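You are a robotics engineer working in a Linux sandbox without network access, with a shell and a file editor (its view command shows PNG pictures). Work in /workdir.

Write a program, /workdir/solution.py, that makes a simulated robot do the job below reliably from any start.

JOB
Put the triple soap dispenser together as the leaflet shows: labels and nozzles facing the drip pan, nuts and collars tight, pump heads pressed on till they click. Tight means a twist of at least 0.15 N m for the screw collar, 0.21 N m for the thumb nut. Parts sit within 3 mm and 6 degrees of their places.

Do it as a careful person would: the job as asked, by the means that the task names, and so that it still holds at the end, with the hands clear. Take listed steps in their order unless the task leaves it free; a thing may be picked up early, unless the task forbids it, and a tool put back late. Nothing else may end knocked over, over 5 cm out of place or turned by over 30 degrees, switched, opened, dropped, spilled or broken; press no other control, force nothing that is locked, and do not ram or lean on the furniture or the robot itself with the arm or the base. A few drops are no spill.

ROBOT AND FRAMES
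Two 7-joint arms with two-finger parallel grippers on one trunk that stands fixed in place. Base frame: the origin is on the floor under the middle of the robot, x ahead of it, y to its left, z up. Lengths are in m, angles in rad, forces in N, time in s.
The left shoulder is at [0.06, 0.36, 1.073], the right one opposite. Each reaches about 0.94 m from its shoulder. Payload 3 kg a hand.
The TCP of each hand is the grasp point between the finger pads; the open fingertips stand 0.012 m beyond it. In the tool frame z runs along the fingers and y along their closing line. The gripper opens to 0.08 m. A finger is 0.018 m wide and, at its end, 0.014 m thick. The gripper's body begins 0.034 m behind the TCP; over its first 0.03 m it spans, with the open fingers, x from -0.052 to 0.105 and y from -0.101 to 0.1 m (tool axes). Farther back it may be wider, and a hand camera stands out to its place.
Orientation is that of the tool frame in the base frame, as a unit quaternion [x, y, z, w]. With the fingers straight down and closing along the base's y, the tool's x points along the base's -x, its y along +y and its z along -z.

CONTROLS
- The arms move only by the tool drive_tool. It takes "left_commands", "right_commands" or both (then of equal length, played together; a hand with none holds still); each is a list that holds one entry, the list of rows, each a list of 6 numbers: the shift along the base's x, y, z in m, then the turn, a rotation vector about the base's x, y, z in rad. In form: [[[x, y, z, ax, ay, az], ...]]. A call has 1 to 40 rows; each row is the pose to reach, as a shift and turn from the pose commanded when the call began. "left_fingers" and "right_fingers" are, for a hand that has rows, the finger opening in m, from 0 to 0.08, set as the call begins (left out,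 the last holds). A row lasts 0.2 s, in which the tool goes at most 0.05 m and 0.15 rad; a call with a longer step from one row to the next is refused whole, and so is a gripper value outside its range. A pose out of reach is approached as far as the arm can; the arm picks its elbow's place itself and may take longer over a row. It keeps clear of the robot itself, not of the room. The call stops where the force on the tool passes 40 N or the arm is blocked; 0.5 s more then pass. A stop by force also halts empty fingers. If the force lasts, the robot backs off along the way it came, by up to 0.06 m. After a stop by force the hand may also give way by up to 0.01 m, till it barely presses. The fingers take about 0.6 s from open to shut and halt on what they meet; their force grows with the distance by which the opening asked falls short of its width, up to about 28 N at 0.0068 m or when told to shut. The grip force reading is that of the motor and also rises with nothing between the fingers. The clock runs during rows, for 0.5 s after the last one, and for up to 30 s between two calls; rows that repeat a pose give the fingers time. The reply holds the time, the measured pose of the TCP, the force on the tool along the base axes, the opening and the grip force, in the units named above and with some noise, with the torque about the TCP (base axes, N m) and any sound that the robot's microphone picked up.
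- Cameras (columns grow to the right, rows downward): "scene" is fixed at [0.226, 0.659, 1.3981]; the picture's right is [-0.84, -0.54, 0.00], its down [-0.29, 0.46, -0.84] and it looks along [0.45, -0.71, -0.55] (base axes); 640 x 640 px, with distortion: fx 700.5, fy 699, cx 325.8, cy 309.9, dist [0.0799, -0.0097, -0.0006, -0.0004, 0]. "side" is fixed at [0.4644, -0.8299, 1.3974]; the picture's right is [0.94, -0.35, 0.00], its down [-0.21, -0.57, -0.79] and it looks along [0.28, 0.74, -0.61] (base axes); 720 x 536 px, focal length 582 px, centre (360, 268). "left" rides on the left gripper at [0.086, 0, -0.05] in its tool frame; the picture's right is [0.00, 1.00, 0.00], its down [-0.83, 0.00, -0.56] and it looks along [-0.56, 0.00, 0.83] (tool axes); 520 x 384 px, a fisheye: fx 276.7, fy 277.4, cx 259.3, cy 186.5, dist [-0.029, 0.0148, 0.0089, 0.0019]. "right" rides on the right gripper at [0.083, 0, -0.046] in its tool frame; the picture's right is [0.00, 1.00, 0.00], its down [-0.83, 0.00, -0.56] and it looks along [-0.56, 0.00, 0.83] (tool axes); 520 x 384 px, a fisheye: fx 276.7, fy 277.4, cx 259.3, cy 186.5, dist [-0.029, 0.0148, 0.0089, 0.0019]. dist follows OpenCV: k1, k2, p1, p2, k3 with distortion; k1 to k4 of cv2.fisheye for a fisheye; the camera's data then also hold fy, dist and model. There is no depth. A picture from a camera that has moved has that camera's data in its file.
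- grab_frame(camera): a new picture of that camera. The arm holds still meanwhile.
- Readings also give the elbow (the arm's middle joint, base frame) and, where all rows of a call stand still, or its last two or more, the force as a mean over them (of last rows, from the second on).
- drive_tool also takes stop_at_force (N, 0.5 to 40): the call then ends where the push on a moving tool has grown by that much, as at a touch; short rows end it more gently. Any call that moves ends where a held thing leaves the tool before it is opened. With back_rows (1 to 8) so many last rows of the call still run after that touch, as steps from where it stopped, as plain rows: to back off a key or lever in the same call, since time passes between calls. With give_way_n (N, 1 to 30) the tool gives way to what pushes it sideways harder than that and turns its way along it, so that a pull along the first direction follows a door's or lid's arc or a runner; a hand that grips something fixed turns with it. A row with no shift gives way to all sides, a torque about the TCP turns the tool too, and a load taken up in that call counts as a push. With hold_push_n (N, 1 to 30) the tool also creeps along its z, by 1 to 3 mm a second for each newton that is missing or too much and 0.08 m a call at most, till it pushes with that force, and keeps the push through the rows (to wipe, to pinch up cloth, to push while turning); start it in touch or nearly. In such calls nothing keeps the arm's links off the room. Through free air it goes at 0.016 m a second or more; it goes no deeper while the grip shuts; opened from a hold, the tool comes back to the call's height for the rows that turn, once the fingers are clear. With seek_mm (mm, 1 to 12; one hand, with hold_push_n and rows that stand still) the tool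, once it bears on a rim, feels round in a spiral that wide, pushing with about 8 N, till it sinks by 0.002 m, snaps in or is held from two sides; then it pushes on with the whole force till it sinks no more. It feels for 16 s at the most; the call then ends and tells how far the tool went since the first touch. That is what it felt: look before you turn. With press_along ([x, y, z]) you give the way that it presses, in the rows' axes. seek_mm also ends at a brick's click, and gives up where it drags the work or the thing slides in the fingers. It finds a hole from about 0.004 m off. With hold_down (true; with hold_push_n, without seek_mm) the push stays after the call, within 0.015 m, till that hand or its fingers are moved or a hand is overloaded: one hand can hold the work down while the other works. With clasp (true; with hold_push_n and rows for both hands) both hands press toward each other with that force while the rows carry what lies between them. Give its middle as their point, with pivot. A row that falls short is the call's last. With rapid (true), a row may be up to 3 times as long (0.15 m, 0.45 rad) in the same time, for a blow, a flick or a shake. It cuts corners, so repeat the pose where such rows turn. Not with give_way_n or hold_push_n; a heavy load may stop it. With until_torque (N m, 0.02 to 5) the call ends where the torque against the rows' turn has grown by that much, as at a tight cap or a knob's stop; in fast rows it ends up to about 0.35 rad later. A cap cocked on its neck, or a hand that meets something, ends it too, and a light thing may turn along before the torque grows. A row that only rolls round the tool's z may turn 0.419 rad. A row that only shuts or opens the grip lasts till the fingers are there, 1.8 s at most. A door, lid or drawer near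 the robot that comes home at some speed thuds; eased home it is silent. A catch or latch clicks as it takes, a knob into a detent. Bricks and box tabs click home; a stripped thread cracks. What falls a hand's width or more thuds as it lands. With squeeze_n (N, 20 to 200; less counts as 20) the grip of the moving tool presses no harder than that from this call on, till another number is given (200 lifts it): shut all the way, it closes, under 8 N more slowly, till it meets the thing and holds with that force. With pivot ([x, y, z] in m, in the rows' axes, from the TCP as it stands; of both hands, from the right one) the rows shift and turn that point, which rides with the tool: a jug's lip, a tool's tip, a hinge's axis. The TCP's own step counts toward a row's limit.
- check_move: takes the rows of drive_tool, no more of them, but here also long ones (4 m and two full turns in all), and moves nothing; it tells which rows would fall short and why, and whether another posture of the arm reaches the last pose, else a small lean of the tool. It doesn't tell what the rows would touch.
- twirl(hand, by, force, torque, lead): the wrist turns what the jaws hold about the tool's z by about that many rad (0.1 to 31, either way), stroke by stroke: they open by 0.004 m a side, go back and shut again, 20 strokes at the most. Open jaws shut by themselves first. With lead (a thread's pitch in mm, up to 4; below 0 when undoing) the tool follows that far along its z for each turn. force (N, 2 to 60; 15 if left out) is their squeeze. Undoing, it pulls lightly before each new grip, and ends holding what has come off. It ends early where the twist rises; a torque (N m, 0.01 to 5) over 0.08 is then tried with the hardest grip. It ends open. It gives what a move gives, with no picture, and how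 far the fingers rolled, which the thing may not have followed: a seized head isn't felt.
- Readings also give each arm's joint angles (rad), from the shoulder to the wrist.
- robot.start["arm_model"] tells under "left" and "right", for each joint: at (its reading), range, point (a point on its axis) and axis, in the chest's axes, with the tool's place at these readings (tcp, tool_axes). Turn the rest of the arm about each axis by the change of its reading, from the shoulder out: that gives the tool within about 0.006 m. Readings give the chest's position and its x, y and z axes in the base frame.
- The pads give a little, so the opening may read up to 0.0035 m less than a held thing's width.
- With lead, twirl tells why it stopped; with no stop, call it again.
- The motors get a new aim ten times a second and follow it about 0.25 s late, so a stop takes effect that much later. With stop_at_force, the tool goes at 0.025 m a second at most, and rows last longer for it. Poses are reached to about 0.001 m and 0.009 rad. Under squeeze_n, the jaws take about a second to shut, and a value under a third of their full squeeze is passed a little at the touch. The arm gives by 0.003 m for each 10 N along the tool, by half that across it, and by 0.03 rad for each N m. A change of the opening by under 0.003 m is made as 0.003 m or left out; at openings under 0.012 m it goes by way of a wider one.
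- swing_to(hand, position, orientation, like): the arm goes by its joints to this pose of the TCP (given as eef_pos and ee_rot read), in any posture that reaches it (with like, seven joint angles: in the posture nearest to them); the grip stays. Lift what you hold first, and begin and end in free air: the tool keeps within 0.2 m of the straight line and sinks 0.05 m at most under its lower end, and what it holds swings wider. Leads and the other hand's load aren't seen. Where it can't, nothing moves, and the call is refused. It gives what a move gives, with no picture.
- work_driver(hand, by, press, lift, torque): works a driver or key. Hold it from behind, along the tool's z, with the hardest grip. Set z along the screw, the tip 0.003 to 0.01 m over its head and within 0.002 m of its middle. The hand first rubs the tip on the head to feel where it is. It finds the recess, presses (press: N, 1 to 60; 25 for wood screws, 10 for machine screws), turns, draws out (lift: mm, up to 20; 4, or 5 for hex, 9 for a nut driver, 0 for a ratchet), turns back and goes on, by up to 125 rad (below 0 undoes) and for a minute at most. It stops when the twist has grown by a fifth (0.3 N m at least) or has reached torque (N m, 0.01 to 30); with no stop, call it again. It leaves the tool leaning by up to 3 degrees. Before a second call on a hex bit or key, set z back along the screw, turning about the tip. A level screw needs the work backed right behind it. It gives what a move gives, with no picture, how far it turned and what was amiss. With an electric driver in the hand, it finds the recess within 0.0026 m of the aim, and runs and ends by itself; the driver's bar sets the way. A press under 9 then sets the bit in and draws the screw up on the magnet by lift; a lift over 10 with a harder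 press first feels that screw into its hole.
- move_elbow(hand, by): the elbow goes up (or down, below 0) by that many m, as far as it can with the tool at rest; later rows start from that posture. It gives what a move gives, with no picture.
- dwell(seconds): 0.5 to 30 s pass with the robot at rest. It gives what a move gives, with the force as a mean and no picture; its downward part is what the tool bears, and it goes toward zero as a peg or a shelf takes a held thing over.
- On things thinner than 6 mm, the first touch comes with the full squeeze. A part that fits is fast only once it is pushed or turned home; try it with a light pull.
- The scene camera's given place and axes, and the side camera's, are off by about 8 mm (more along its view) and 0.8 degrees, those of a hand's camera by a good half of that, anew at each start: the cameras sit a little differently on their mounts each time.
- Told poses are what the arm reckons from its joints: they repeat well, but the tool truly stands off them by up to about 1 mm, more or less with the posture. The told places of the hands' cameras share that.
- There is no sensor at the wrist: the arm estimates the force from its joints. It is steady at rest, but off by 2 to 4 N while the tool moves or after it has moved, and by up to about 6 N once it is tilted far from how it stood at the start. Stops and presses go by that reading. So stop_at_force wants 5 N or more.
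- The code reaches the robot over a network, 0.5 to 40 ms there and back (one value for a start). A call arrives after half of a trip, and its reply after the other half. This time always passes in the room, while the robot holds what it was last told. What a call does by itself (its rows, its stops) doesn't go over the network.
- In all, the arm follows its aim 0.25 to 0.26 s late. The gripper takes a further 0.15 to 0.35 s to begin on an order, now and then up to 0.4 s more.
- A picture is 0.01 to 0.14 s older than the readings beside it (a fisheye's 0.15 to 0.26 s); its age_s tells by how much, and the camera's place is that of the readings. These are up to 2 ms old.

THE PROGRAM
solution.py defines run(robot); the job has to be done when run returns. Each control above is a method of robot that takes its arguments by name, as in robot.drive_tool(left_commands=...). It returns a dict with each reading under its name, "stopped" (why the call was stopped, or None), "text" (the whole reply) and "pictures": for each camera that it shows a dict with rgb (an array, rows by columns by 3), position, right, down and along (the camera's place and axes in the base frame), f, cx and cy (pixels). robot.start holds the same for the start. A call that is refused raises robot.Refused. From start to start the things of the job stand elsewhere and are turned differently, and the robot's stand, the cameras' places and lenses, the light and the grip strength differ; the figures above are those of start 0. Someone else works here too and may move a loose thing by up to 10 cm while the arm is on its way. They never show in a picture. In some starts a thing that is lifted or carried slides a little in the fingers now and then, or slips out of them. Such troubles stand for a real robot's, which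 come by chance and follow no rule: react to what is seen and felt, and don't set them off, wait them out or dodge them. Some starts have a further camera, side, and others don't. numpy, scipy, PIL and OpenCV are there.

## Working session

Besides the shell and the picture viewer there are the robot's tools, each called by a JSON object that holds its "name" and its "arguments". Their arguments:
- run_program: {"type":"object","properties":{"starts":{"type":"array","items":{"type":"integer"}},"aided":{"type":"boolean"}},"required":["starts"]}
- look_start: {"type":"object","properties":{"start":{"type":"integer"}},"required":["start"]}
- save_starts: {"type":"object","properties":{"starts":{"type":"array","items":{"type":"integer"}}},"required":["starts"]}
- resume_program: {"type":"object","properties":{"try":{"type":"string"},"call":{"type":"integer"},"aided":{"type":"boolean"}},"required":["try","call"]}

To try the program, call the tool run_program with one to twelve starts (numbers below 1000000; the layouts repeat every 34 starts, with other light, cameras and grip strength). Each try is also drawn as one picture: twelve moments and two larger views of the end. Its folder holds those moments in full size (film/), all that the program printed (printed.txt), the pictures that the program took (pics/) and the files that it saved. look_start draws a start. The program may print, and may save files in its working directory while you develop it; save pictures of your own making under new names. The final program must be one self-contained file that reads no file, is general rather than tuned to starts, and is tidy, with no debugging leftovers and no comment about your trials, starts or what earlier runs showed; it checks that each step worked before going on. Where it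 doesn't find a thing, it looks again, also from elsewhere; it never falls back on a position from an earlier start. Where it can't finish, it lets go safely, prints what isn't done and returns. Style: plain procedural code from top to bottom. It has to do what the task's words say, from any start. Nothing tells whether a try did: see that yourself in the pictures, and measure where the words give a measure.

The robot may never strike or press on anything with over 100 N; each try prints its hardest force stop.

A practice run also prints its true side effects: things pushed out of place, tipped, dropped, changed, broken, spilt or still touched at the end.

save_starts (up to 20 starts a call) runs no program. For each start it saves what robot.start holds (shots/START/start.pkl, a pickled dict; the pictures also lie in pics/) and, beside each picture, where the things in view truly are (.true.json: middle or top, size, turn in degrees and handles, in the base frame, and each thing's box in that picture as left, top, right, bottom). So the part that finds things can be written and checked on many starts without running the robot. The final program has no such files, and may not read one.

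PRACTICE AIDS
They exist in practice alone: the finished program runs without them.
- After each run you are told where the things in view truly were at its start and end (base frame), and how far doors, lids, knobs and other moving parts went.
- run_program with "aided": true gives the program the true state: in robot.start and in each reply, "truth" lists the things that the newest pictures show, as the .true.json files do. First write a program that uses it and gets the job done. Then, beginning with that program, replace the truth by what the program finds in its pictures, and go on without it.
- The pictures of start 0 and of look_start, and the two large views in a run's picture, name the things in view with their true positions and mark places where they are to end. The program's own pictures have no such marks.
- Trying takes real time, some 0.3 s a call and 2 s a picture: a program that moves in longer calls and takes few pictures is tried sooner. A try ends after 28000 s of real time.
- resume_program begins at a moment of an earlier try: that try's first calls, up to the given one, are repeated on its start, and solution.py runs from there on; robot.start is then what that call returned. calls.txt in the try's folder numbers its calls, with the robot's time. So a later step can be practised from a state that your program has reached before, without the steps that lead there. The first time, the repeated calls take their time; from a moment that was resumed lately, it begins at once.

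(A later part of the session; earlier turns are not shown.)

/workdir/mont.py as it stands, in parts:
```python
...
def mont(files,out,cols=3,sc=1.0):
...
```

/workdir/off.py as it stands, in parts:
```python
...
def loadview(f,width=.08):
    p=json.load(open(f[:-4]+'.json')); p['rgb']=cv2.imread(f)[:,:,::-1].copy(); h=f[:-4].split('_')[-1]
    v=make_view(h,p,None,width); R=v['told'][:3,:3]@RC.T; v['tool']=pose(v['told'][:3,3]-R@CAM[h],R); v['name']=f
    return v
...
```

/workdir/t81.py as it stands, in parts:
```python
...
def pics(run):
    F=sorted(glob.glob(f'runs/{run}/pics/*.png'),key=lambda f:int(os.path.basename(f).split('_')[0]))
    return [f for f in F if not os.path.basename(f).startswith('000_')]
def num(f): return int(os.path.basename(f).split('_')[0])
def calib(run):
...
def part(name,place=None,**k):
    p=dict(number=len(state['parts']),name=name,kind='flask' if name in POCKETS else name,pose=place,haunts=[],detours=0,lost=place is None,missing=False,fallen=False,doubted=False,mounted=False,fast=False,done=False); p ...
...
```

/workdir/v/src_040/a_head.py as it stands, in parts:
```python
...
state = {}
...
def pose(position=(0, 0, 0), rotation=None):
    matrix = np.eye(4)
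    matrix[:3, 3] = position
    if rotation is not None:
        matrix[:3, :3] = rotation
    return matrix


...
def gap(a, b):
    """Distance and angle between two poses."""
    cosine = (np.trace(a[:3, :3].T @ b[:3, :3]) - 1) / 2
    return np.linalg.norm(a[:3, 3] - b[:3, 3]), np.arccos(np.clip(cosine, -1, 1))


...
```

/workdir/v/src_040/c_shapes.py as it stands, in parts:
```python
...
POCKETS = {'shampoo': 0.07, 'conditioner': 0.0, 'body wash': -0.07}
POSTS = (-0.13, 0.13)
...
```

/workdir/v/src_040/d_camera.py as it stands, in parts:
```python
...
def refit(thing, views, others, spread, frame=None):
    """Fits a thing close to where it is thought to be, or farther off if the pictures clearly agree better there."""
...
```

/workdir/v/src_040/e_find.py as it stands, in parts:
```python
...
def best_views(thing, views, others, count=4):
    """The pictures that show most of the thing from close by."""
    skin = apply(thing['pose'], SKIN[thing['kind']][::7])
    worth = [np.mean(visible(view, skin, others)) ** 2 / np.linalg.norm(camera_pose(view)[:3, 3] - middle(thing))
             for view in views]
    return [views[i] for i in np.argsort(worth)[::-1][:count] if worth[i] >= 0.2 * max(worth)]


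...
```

View /workdir/v/o.png

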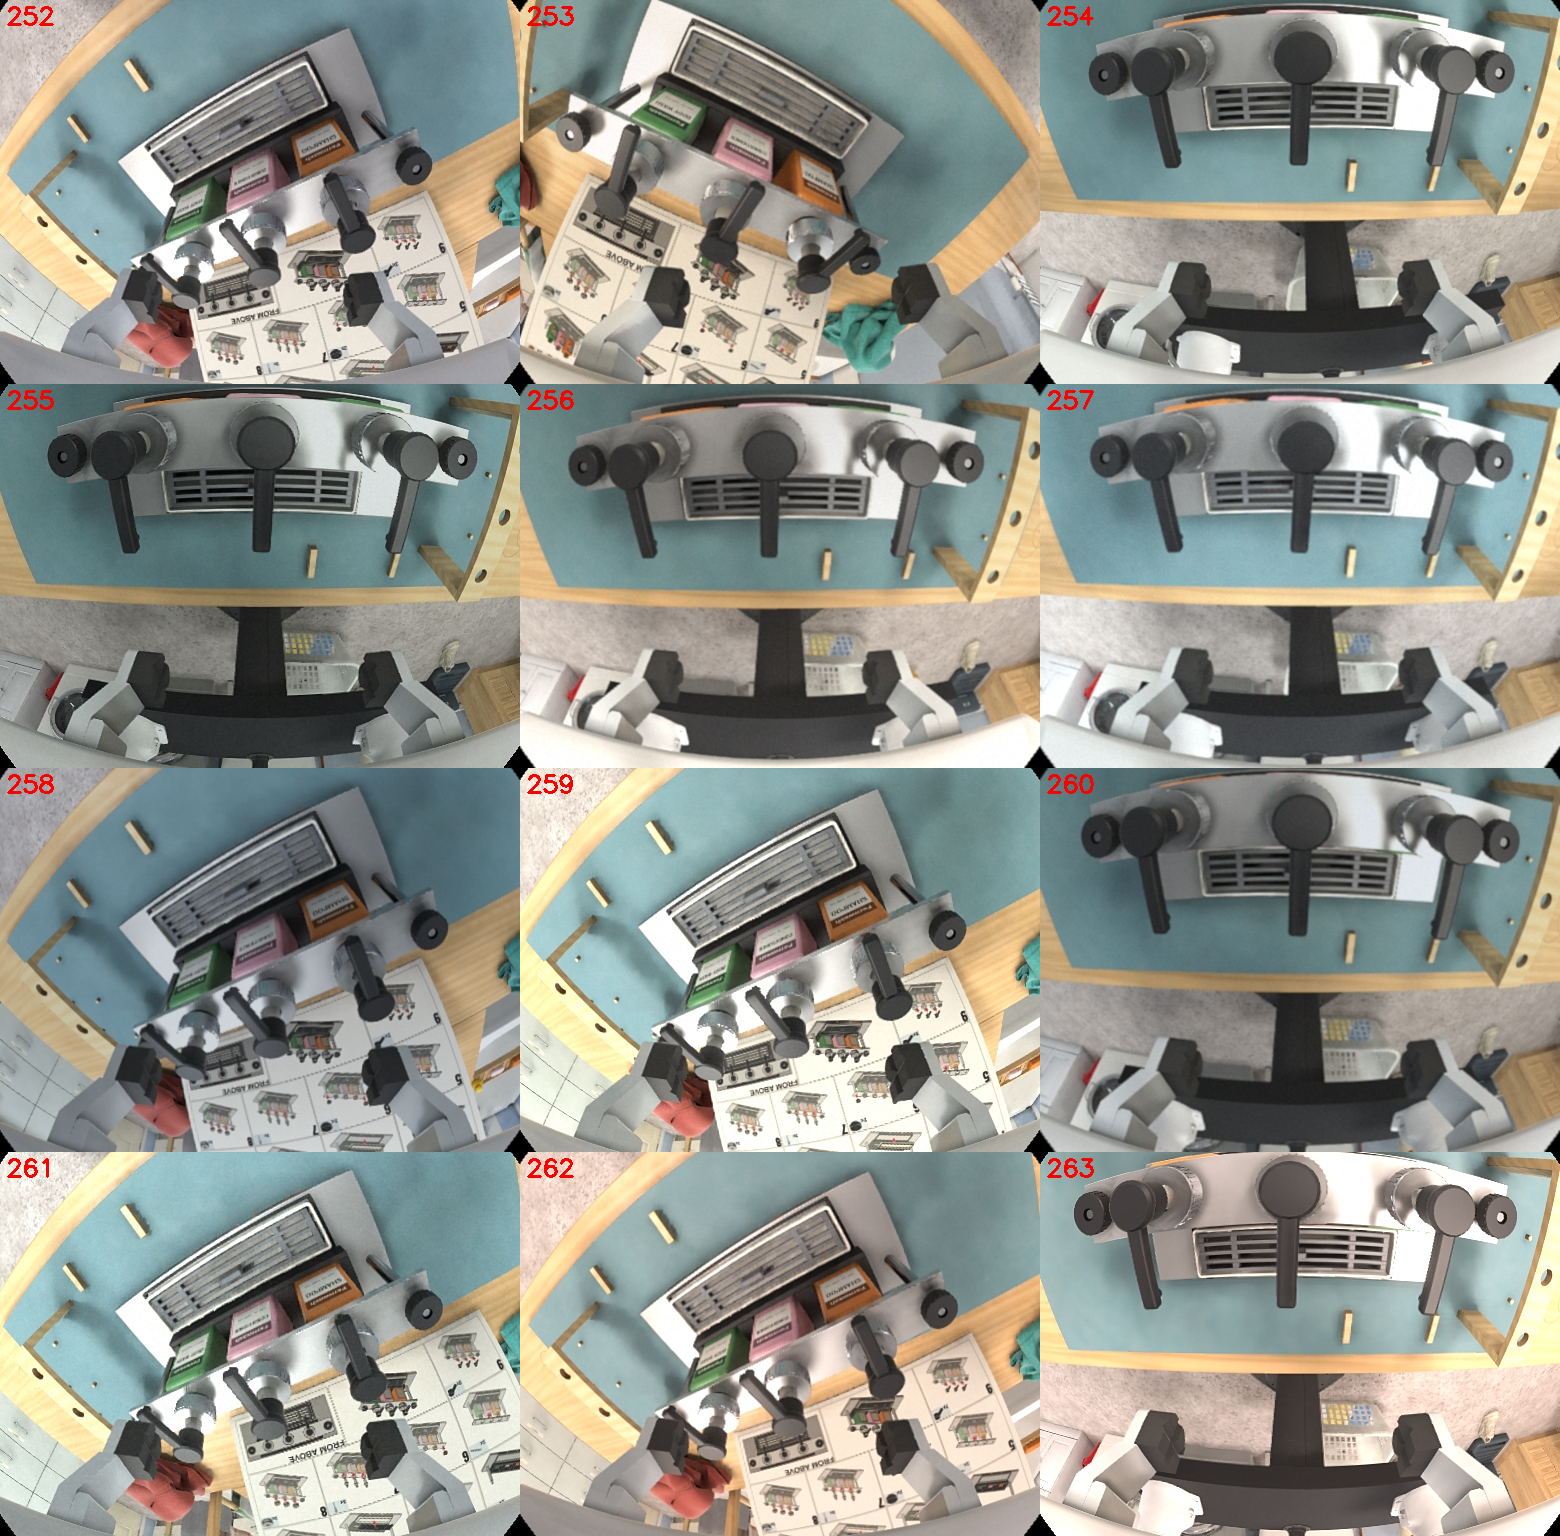

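View /workdir/runs/040_start262/film.png

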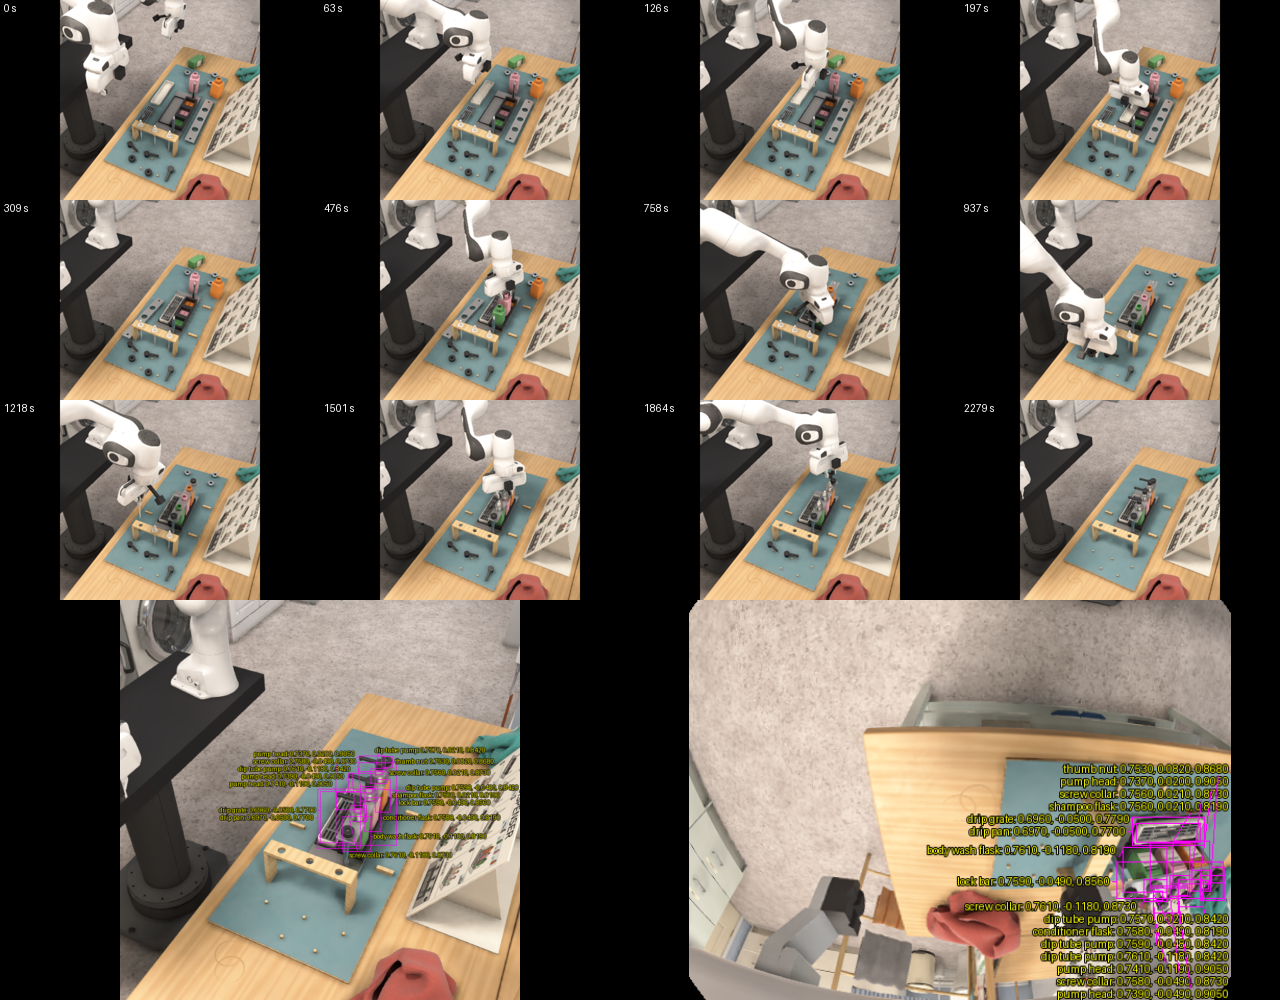

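```bash
cd /workdir && cat > t89.py <<'EOF'
from t81 import *
import io,contextlib
for s in range(252,264):
    run=f'040_start{s}'; F=pics(run); C=[l.split() for l in open(f'runs/{run}/calls.txt') if l[0].isdigit()]
    G=[i for i,c in enumerate(C) if c[3]=='grab_frame']; V=[loadview(f) for f in F]
    # a grip = a picture followed by one some 6 cm nearer along the fingers; then list what follows
    out=[]
    for i in range(14,len(V)-2):
        a,b,c=V[i]['tool'],V[i+1]['tool'],V[i+2]['tool']
        if V[i]['hand']==V[i+1]['hand'] and gap(a,b)[1]<.15 and .04<gap(a,b)[0]<.1 and a[2,3]>b[2,3]+.02:
            if any(x[3]=='twirl' for x in C[G[i+1]:G[i+2]]): continue
            out.append('%d(%.2f,%.2f,%.2f)'%(num(F[i+1]),*b[:3,3]))
    print(s,len(out),' '.join(out))
    with contextlib.redirect_stdout(io.StringIO()): S=calib(run)
    h=V[-1]['hand']; W=[v for v in V[-14:] if v['hand']==h]; base=dict(kind='base',pose=S[h]); state['mat']=dict(kind='mat',pose=S[h]); state['base']=base
    M=dict(mounted=True); P=[part('bar',S[h]@pose((0,0,.104)),**M)]
    refit(P[0],W,[],(.004,.004,.002,.001,.001,.03)); B=P[0]['pose']; r=[]
    for y in POSTS:
        n=part('nut',B@pose((0,y,.0065)),**M); others=[P[0]]+[dict(kind='head',pose=B@pose((0,q,.042))) for q in POCKETS.values()]
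        ch=best_views(n,W,others,6); sh=refit(n,ch,others,(.003,.003,.004,.005,.005,.01)); r.append('%+.2f: %s share %.2f'%(y,(1000*(np.linalg.inv(B)@n['pose'])[:3,3]-(0,1000*y,6.5)).round(1),sh))
    print('    nuts',*r,flush=True)
EOF
timeout 560 python t89.py
```

```text
252 22 116(0.53,0.19,0.77) 162(0.61,-0.11,0.79) 209(0.85,-0.04,0.78) 237(0.71,0.43,0.85) 298(0.73,0.24,0.86) 328(0.82,0.45,0.77) 352(0.63,0.32,0.77) 380(0.60,-0.14,0.77) 403(0.74,-0.33,0.77) 492(0.79,-0.36,0.77) 583(0.66,-0.23,0.88) 598(0.75,0.06,0.96) 607(0.72,-0.23,0.88) 622(0.77,-0.02,0.96) 631(0.79,-0.23,0.88) 647(0.76,-0.07,0.96) 659(0.82,0.25,0.77) 728(0.77,0.30,0.77) 828(0.72,0.36,0.77) 912(0.62,-0.36,0.77) 967(0.81,-0.30,0.77) 1016(0.72,-0.28,0.77)
    nuts -0.13: [-0.4 -0.2 -0.5] share 0.88 +0.13: [-0.6  0.3 -0. ] share 0.75
253 23 114(0.58,0.10,0.77) 158(0.61,-0.12,0.79) 187(0.85,-0.04,0.78) 217(0.78,0.47,0.77) 233(0.77,-0.01,0.88) 244(0.63,0.22,0.86) 268(0.76,0.23,0.86) 295(0.60,-0.14,0.77) 318(0.71,-0.37,0.77) 388(0.81,-0.35,0.77) 468(0.66,-0.23,0.88) 482(0.75,0.06,0.96) 491(0.72,-0.22,0.88) 506(0.77,-0.02,0.96) 515(0.78,-0.23,0.88) 529(0.76,-0.07,0.96) 542(0.82,0.31,0.77) 634(0.67,0.28,0.77) 698(0.67,0.35,0.77) 767(0.63,-0.38,0.77) 824(0.72,-0.30,0.77) 874(0.83,-0.29,0.78) 897(0.61,0.08,0.77)
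    nuts -0.13: [-0.9 -0.  -0.7] share 0.85 +0.13: [ 0.3  0.1 -0.6] share 0.74
254 26 116(0.52,0.22,0.77) 161(0.61,-0.02,0.79) 185(0.85,0.06,0.77) 218(0.85,0.06,0.77) 244(0.72,0.34,0.86) 287(0.63,0.32,0.86) 316(0.84,0.51,0.85) 340(0.61,0.03,0.77) 367(0.75,-0.25,0.77) 439(0.70,-0.20,0.77) 465(0.61,0.25,0.77) 552(0.65,-0.12,0.87) 567(0.76,0.17,0.96) 576(0.72,-0.12,0.87) 590(0.77,0.11,0.96) 603(0.79,-0.13,0.88) 617(0.76,0.01,0.96) 629(0.64,0.40,0.77) 657(0.61,0.32,0.77) 735(0.66,0.46,0.77) 798(0.83,0.36,0.77) 864(0.65,-0.25,0.77) 889(0.61,0.14,0.77) 941(0.63,-0.20,0.77) 986(0.76,0.10,0.92) 1037(0.78,-0.19,0.77)
    nuts -0.13: [-0.2 -0.6  0.2] share 0.64 +0.13: [-0.7 -0.4  0.2] share 0.75
255 22 113(0.58,0.10,0.77) 154(0.60,-0.12,0.79) 184(0.85,-0.04,0.77) 214(0.75,0.22,0.86) 239(0.63,0.22,0.86) 264(0.74,0.51,0.77) 290(0.61,-0.07,0.77) 316(0.81,-0.36,0.77) 385(0.75,-0.28,0.77) 462(0.65,-0.22,0.88) 477(0.75,0.06,0.96) 486(0.71,-0.22,0.88) 501(0.76,-0.02,0.96) 510(0.79,-0.23,0.88) 524(0.76,-0.07,0.96) 537(0.82,0.31,0.77) 604(0.65,0.29,0.77) 686(0.66,0.37,0.77) 753(0.66,-0.37,0.77) 807(0.63,-0.30,0.77) 871(0.84,-0.29,0.78) 895(0.61,0.01,0.77)
    nuts -0.13: [ 0.5  0.  -0.4] share 0.76 +0.13: [ 0.6 -0.1  0.2] share 0.68
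256 25 143(0.60,0.16,0.77) 187(0.61,-0.12,0.79) 234(0.85,-0.04,0.78) 269(0.76,0.49,0.76) 307(0.76,0.49,0.76) 357(0.81,0.39,0.77) 385(0.69,0.22,0.86) 416(0.60,0.09,0.77) 442(0.80,0.22,0.86) 465(0.61,-0.07,0.77) 491(0.67,-0.35,0.77) 561(0.81,-0.37,0.77) 638(0.66,-0.23,0.88) 652(0.75,0.06,0.96) 662(0.72,-0.23,0.88) 677(0.76,-0.02,0.96) 686(0.79,-0.22,0.88) 700(0.77,-0.07,0.96) 713(0.68,0.37,0.77) 779(0.73,0.29,0.77) 844(0.66,0.31,0.77) 908(0.72,-0.30,0.77) 962(0.83,-0.29,0.77) 1010(0.62,-0.30,0.77) 1032(0.61,0.01,0.77)
    nuts -0.13: [-1.1 -0.1  0.1] share 0.77 +0.13: [ 0.  -0.5  0.1] share 0.71
257 26 114(0.58,0.15,0.77) 209(0.58,0.15,0.77) 252(0.61,-0.06,0.79) 276(0.85,0.09,0.77) 300(0.73,0.28,0.86) 325(0.58,0.53,0.77) 351(0.62,0.13,0.86) 376(0.80,0.42,0.86) 399(0.60,-0.08,0.77) 426(0.67,-0.30,0.77) 512(0.83,-0.31,0.77) 537(0.62,0.16,0.77) 606(0.65,-0.17,0.87) 620(0.77,0.11,0.96) 633(0.72,-0.17,0.88) 648(0.75,0.04,0.96) 657(0.79,-0.18,0.88) 671(0.76,-0.02,0.96) 684(0.83,0.34,0.77) 744(0.64,0.34,0.77) 826(0.74,0.40,0.77) 1005(0.78,-0.31,0.83) 1009(0.78,-0.31,0.77) 1035(0.62,0.09,0.77) 1105(0.63,-0.25,0.77) 1159(0.81,-0.25,0.77)
    nuts -0.13: [ 0.5 -0.1 -0.7] share 0.67 +0.13: [ 0.5  0.6 -0.4] share 0.67
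258 21 118(0.58,-0.00,0.77) 159(0.60,-0.21,0.79) 185(0.85,-0.14,0.78) 210(0.72,0.09,0.86) 253(0.63,0.12,0.86) 280(0.86,0.15,0.86) 307(0.60,-0.24,0.77) 330(0.74,-0.46,0.77) 401(0.68,-0.47,0.77) 478(0.66,-0.33,0.88) 492(0.76,-0.03,0.96) 501(0.72,-0.32,0.88) 518(0.76,-0.10,0.96) 527(0.78,-0.33,0.88) 541(0.76,-0.17,0.96) 551(0.64,0.20,0.77) 636(0.82,0.26,0.77) 708(0.75,0.24,0.77) 773(0.79,-0.41,0.77) 821(0.72,-0.40,0.77) 869(0.63,-0.39,0.77)
    nuts -0.13: [-1.  -0.3 -0.2] share 0.64 +0.13: [ 0.  -0.  -0.5] share 0.75
259 22 118(0.58,-0.00,0.77) 159(0.61,-0.21,0.79) 203(0.85,-0.14,0.78) 229(0.74,0.11,0.86) 253(0.63,0.12,0.86) 280(0.78,0.35,0.85) 323(0.60,-0.24,0.77) 348(0.78,-0.44,0.77) 430(0.66,-0.46,0.77) 508(0.65,-0.32,0.88) 523(0.77,-0.03,0.96) 532(0.72,-0.33,0.88) 547(0.76,-0.10,0.96) 556(0.79,-0.33,0.88) 570(0.76,-0.17,0.96) 583(0.79,0.27,0.77) 609(0.61,-0.09,0.77) 691(0.82,0.20,0.77) 765(0.69,0.24,0.77) 848(0.72,-0.40,0.77) 896(0.81,-0.39,0.77) 943(0.63,-0.39,0.77)
    nuts -0.13: [-0.9  0.5 -0.6] share 0.66 +0.13: [-0.7  0.5 -0.3] share 0.76
260 22 114(0.58,0.10,0.77) 154(0.61,-0.12,0.79) 197(0.85,0.11,0.77) 222(0.73,0.22,0.86) 245(0.63,0.22,0.86) 275(0.86,0.27,0.86) 324(0.60,-0.14,0.77) 348(0.83,-0.35,0.77) 431(0.69,-0.35,0.77) 507(0.66,-0.23,0.88) 522(0.75,0.06,0.96) 531(0.72,-0.23,0.88) 546(0.76,-0.02,0.96) 555(0.79,-0.23,0.88) 569(0.76,-0.07,0.96) 582(0.81,0.36,0.77) 656(0.68,0.32,0.77) 686(0.75,0.37,0.77) 748(0.71,0.19,0.77) 815(0.81,-0.30,0.77) 870(0.63,-0.29,0.77) 920(0.72,-0.30,0.78)
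    nuts -0.13: [-1.1  0.2 -0.4] share 0.64 +0.13: [-1.  -0.3 -0.8] share 0.66
261 23 113(0.58,0.10,0.77) 154(0.61,-0.11,0.79) 182(0.85,-0.03,0.77) 212(0.73,0.23,0.86) 236(0.63,0.23,0.86) 260(0.83,0.43,0.77) 288(0.63,0.23,0.78) 314(0.60,-0.14,0.77) 339(0.72,-0.38,0.77) 427(0.79,-0.35,0.77) 505(0.66,-0.22,0.88) 519(0.75,0.06,0.96) 528(0.72,-0.22,0.88) 544(0.76,0.01,0.96) 553(0.79,-0.23,0.88) 567(0.76,-0.07,0.96) 581(0.66,0.32,0.77) 650(0.69,0.37,0.77) 710(0.76,0.33,0.77) 779(0.65,-0.33,0.77) 833(0.81,-0.30,0.77) 881(0.73,-0.31,0.77) 905(0.61,0.01,0.77)
    nuts -0.13: [-0.7  0.3 -0.4] share 0.88 +0.13: [ 0.7  0.8 -0.5] share 0.70
262 26 114(0.58,0.05,0.77) 157(0.61,-0.16,0.79) 186(0.85,-0.09,0.77) 216(0.69,0.44,0.76) 256(0.60,0.50,0.76) 284(0.61,0.03,0.86) 313(0.74,0.15,0.86) 353(0.86,0.16,0.86) 381(0.60,-0.19,0.77) 404(0.76,-0.41,0.77) 476(0.67,-0.38,0.77) 527(0.67,-0.38,0.77) 603(0.66,-0.28,0.88) 618(0.75,0.00,0.96) 627(0.72,-0.28,0.88) 641(0.76,-0.05,0.96) 652(0.79,-0.28,0.88) 667(0.76,-0.12,0.96) 679(0.81,0.23,0.77) 750(0.81,0.32,0.77) 823(0.66,0.27,0.77) 908(0.83,-0.36,0.78) 957(0.73,-0.34,0.77) 980(0.58,0.08,0.77) 1029(0.64,-0.33,0.77) 1052(0.59,0.15,0.77)
    nuts -0.13: [-0.7  0.9 -0.8] share 0.75 +0.13: [-1.2  0.6 -0.4] share 0.84
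263 24 118(0.53,0.22,0.77) 163(0.60,-0.11,0.79) 192(0.85,-0.03,0.78) 227(0.83,0.46,0.85) 257(0.86,0.50,0.77) 286(0.61,0.16,0.78) 338(0.70,0.43,0.85) 361(0.74,0.20,0.86) 389(0.60,-0.14,0.77) 412(0.77,-0.36,0.77) 494(0.83,-0.34,0.77) 565(0.66,-0.23,0.88) 581(0.75,0.06,0.96) 590(0.72,-0.23,0.88) 604(0.76,-0.02,0.96) 613(0.79,-0.22,0.88) 628(0.76,-0.07,0.96) 640(0.82,0.29,0.77) 667(0.77,0.22,0.77) 737(0.72,0.26,0.77) 797(0.76,0.36,0.77) 862(0.65,-0.38,0.77) 917(0.72,-0.29,0.77) 965(0.81,-0.29,0.77)
    nuts -0.13: [-2.8 -0.5  0.2] share 0.82 +0.13: [ 0.4 -0.4 -0.1] share 0.67
```

```bash
cd /workdir && cat > t90.py <<'EOF'
from t81 import *
E=[(254,185),(256,269),(256,307),(256,385),(257,114),(260,656),(260,686),(262,216),(262,476),(263,227),(263,640)]
ims=[]
for s,n in E:
    F=[f for f in pics(f'040_start{s}') if num(f)>=n][:7]
    for f in F:
        a=cv2.resize(cv2.imread(f),(234,173),interpolation=cv2.INTER_AREA); cv2.putText(a,'%d:%d'%(s,num(f)),(3,14),0,.5,(0,0,255),2); ims.append(a)
mont(ims,'v/o.png',7)
EOF
python t90.py
```

```text
(no output)
```

View /workdir/v/o.png

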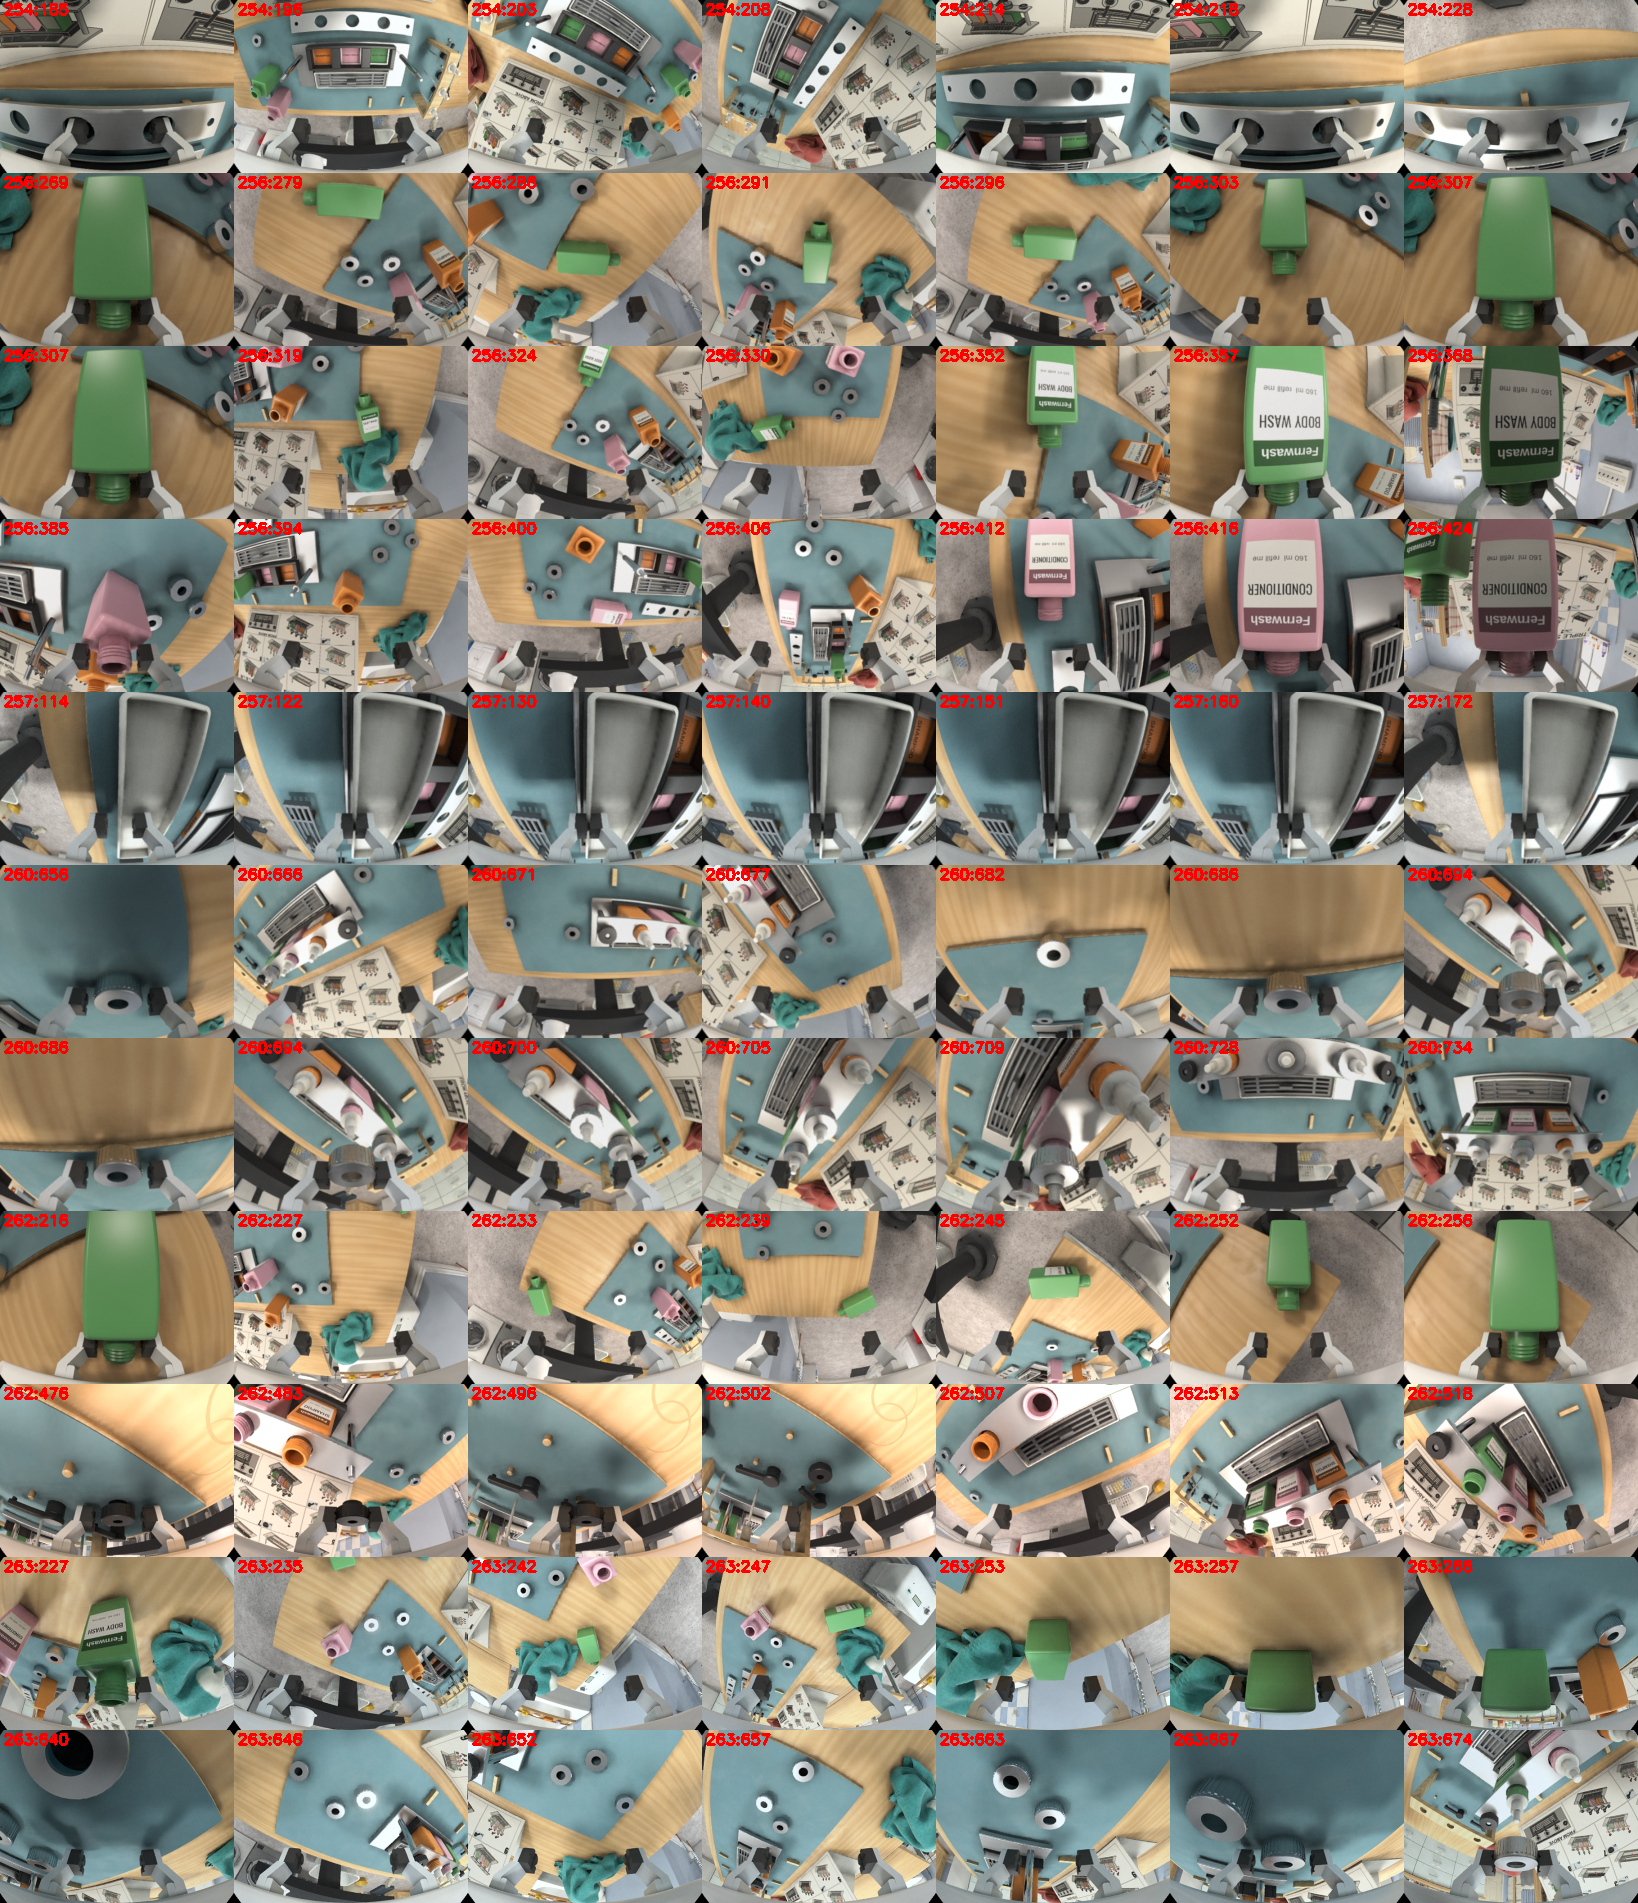

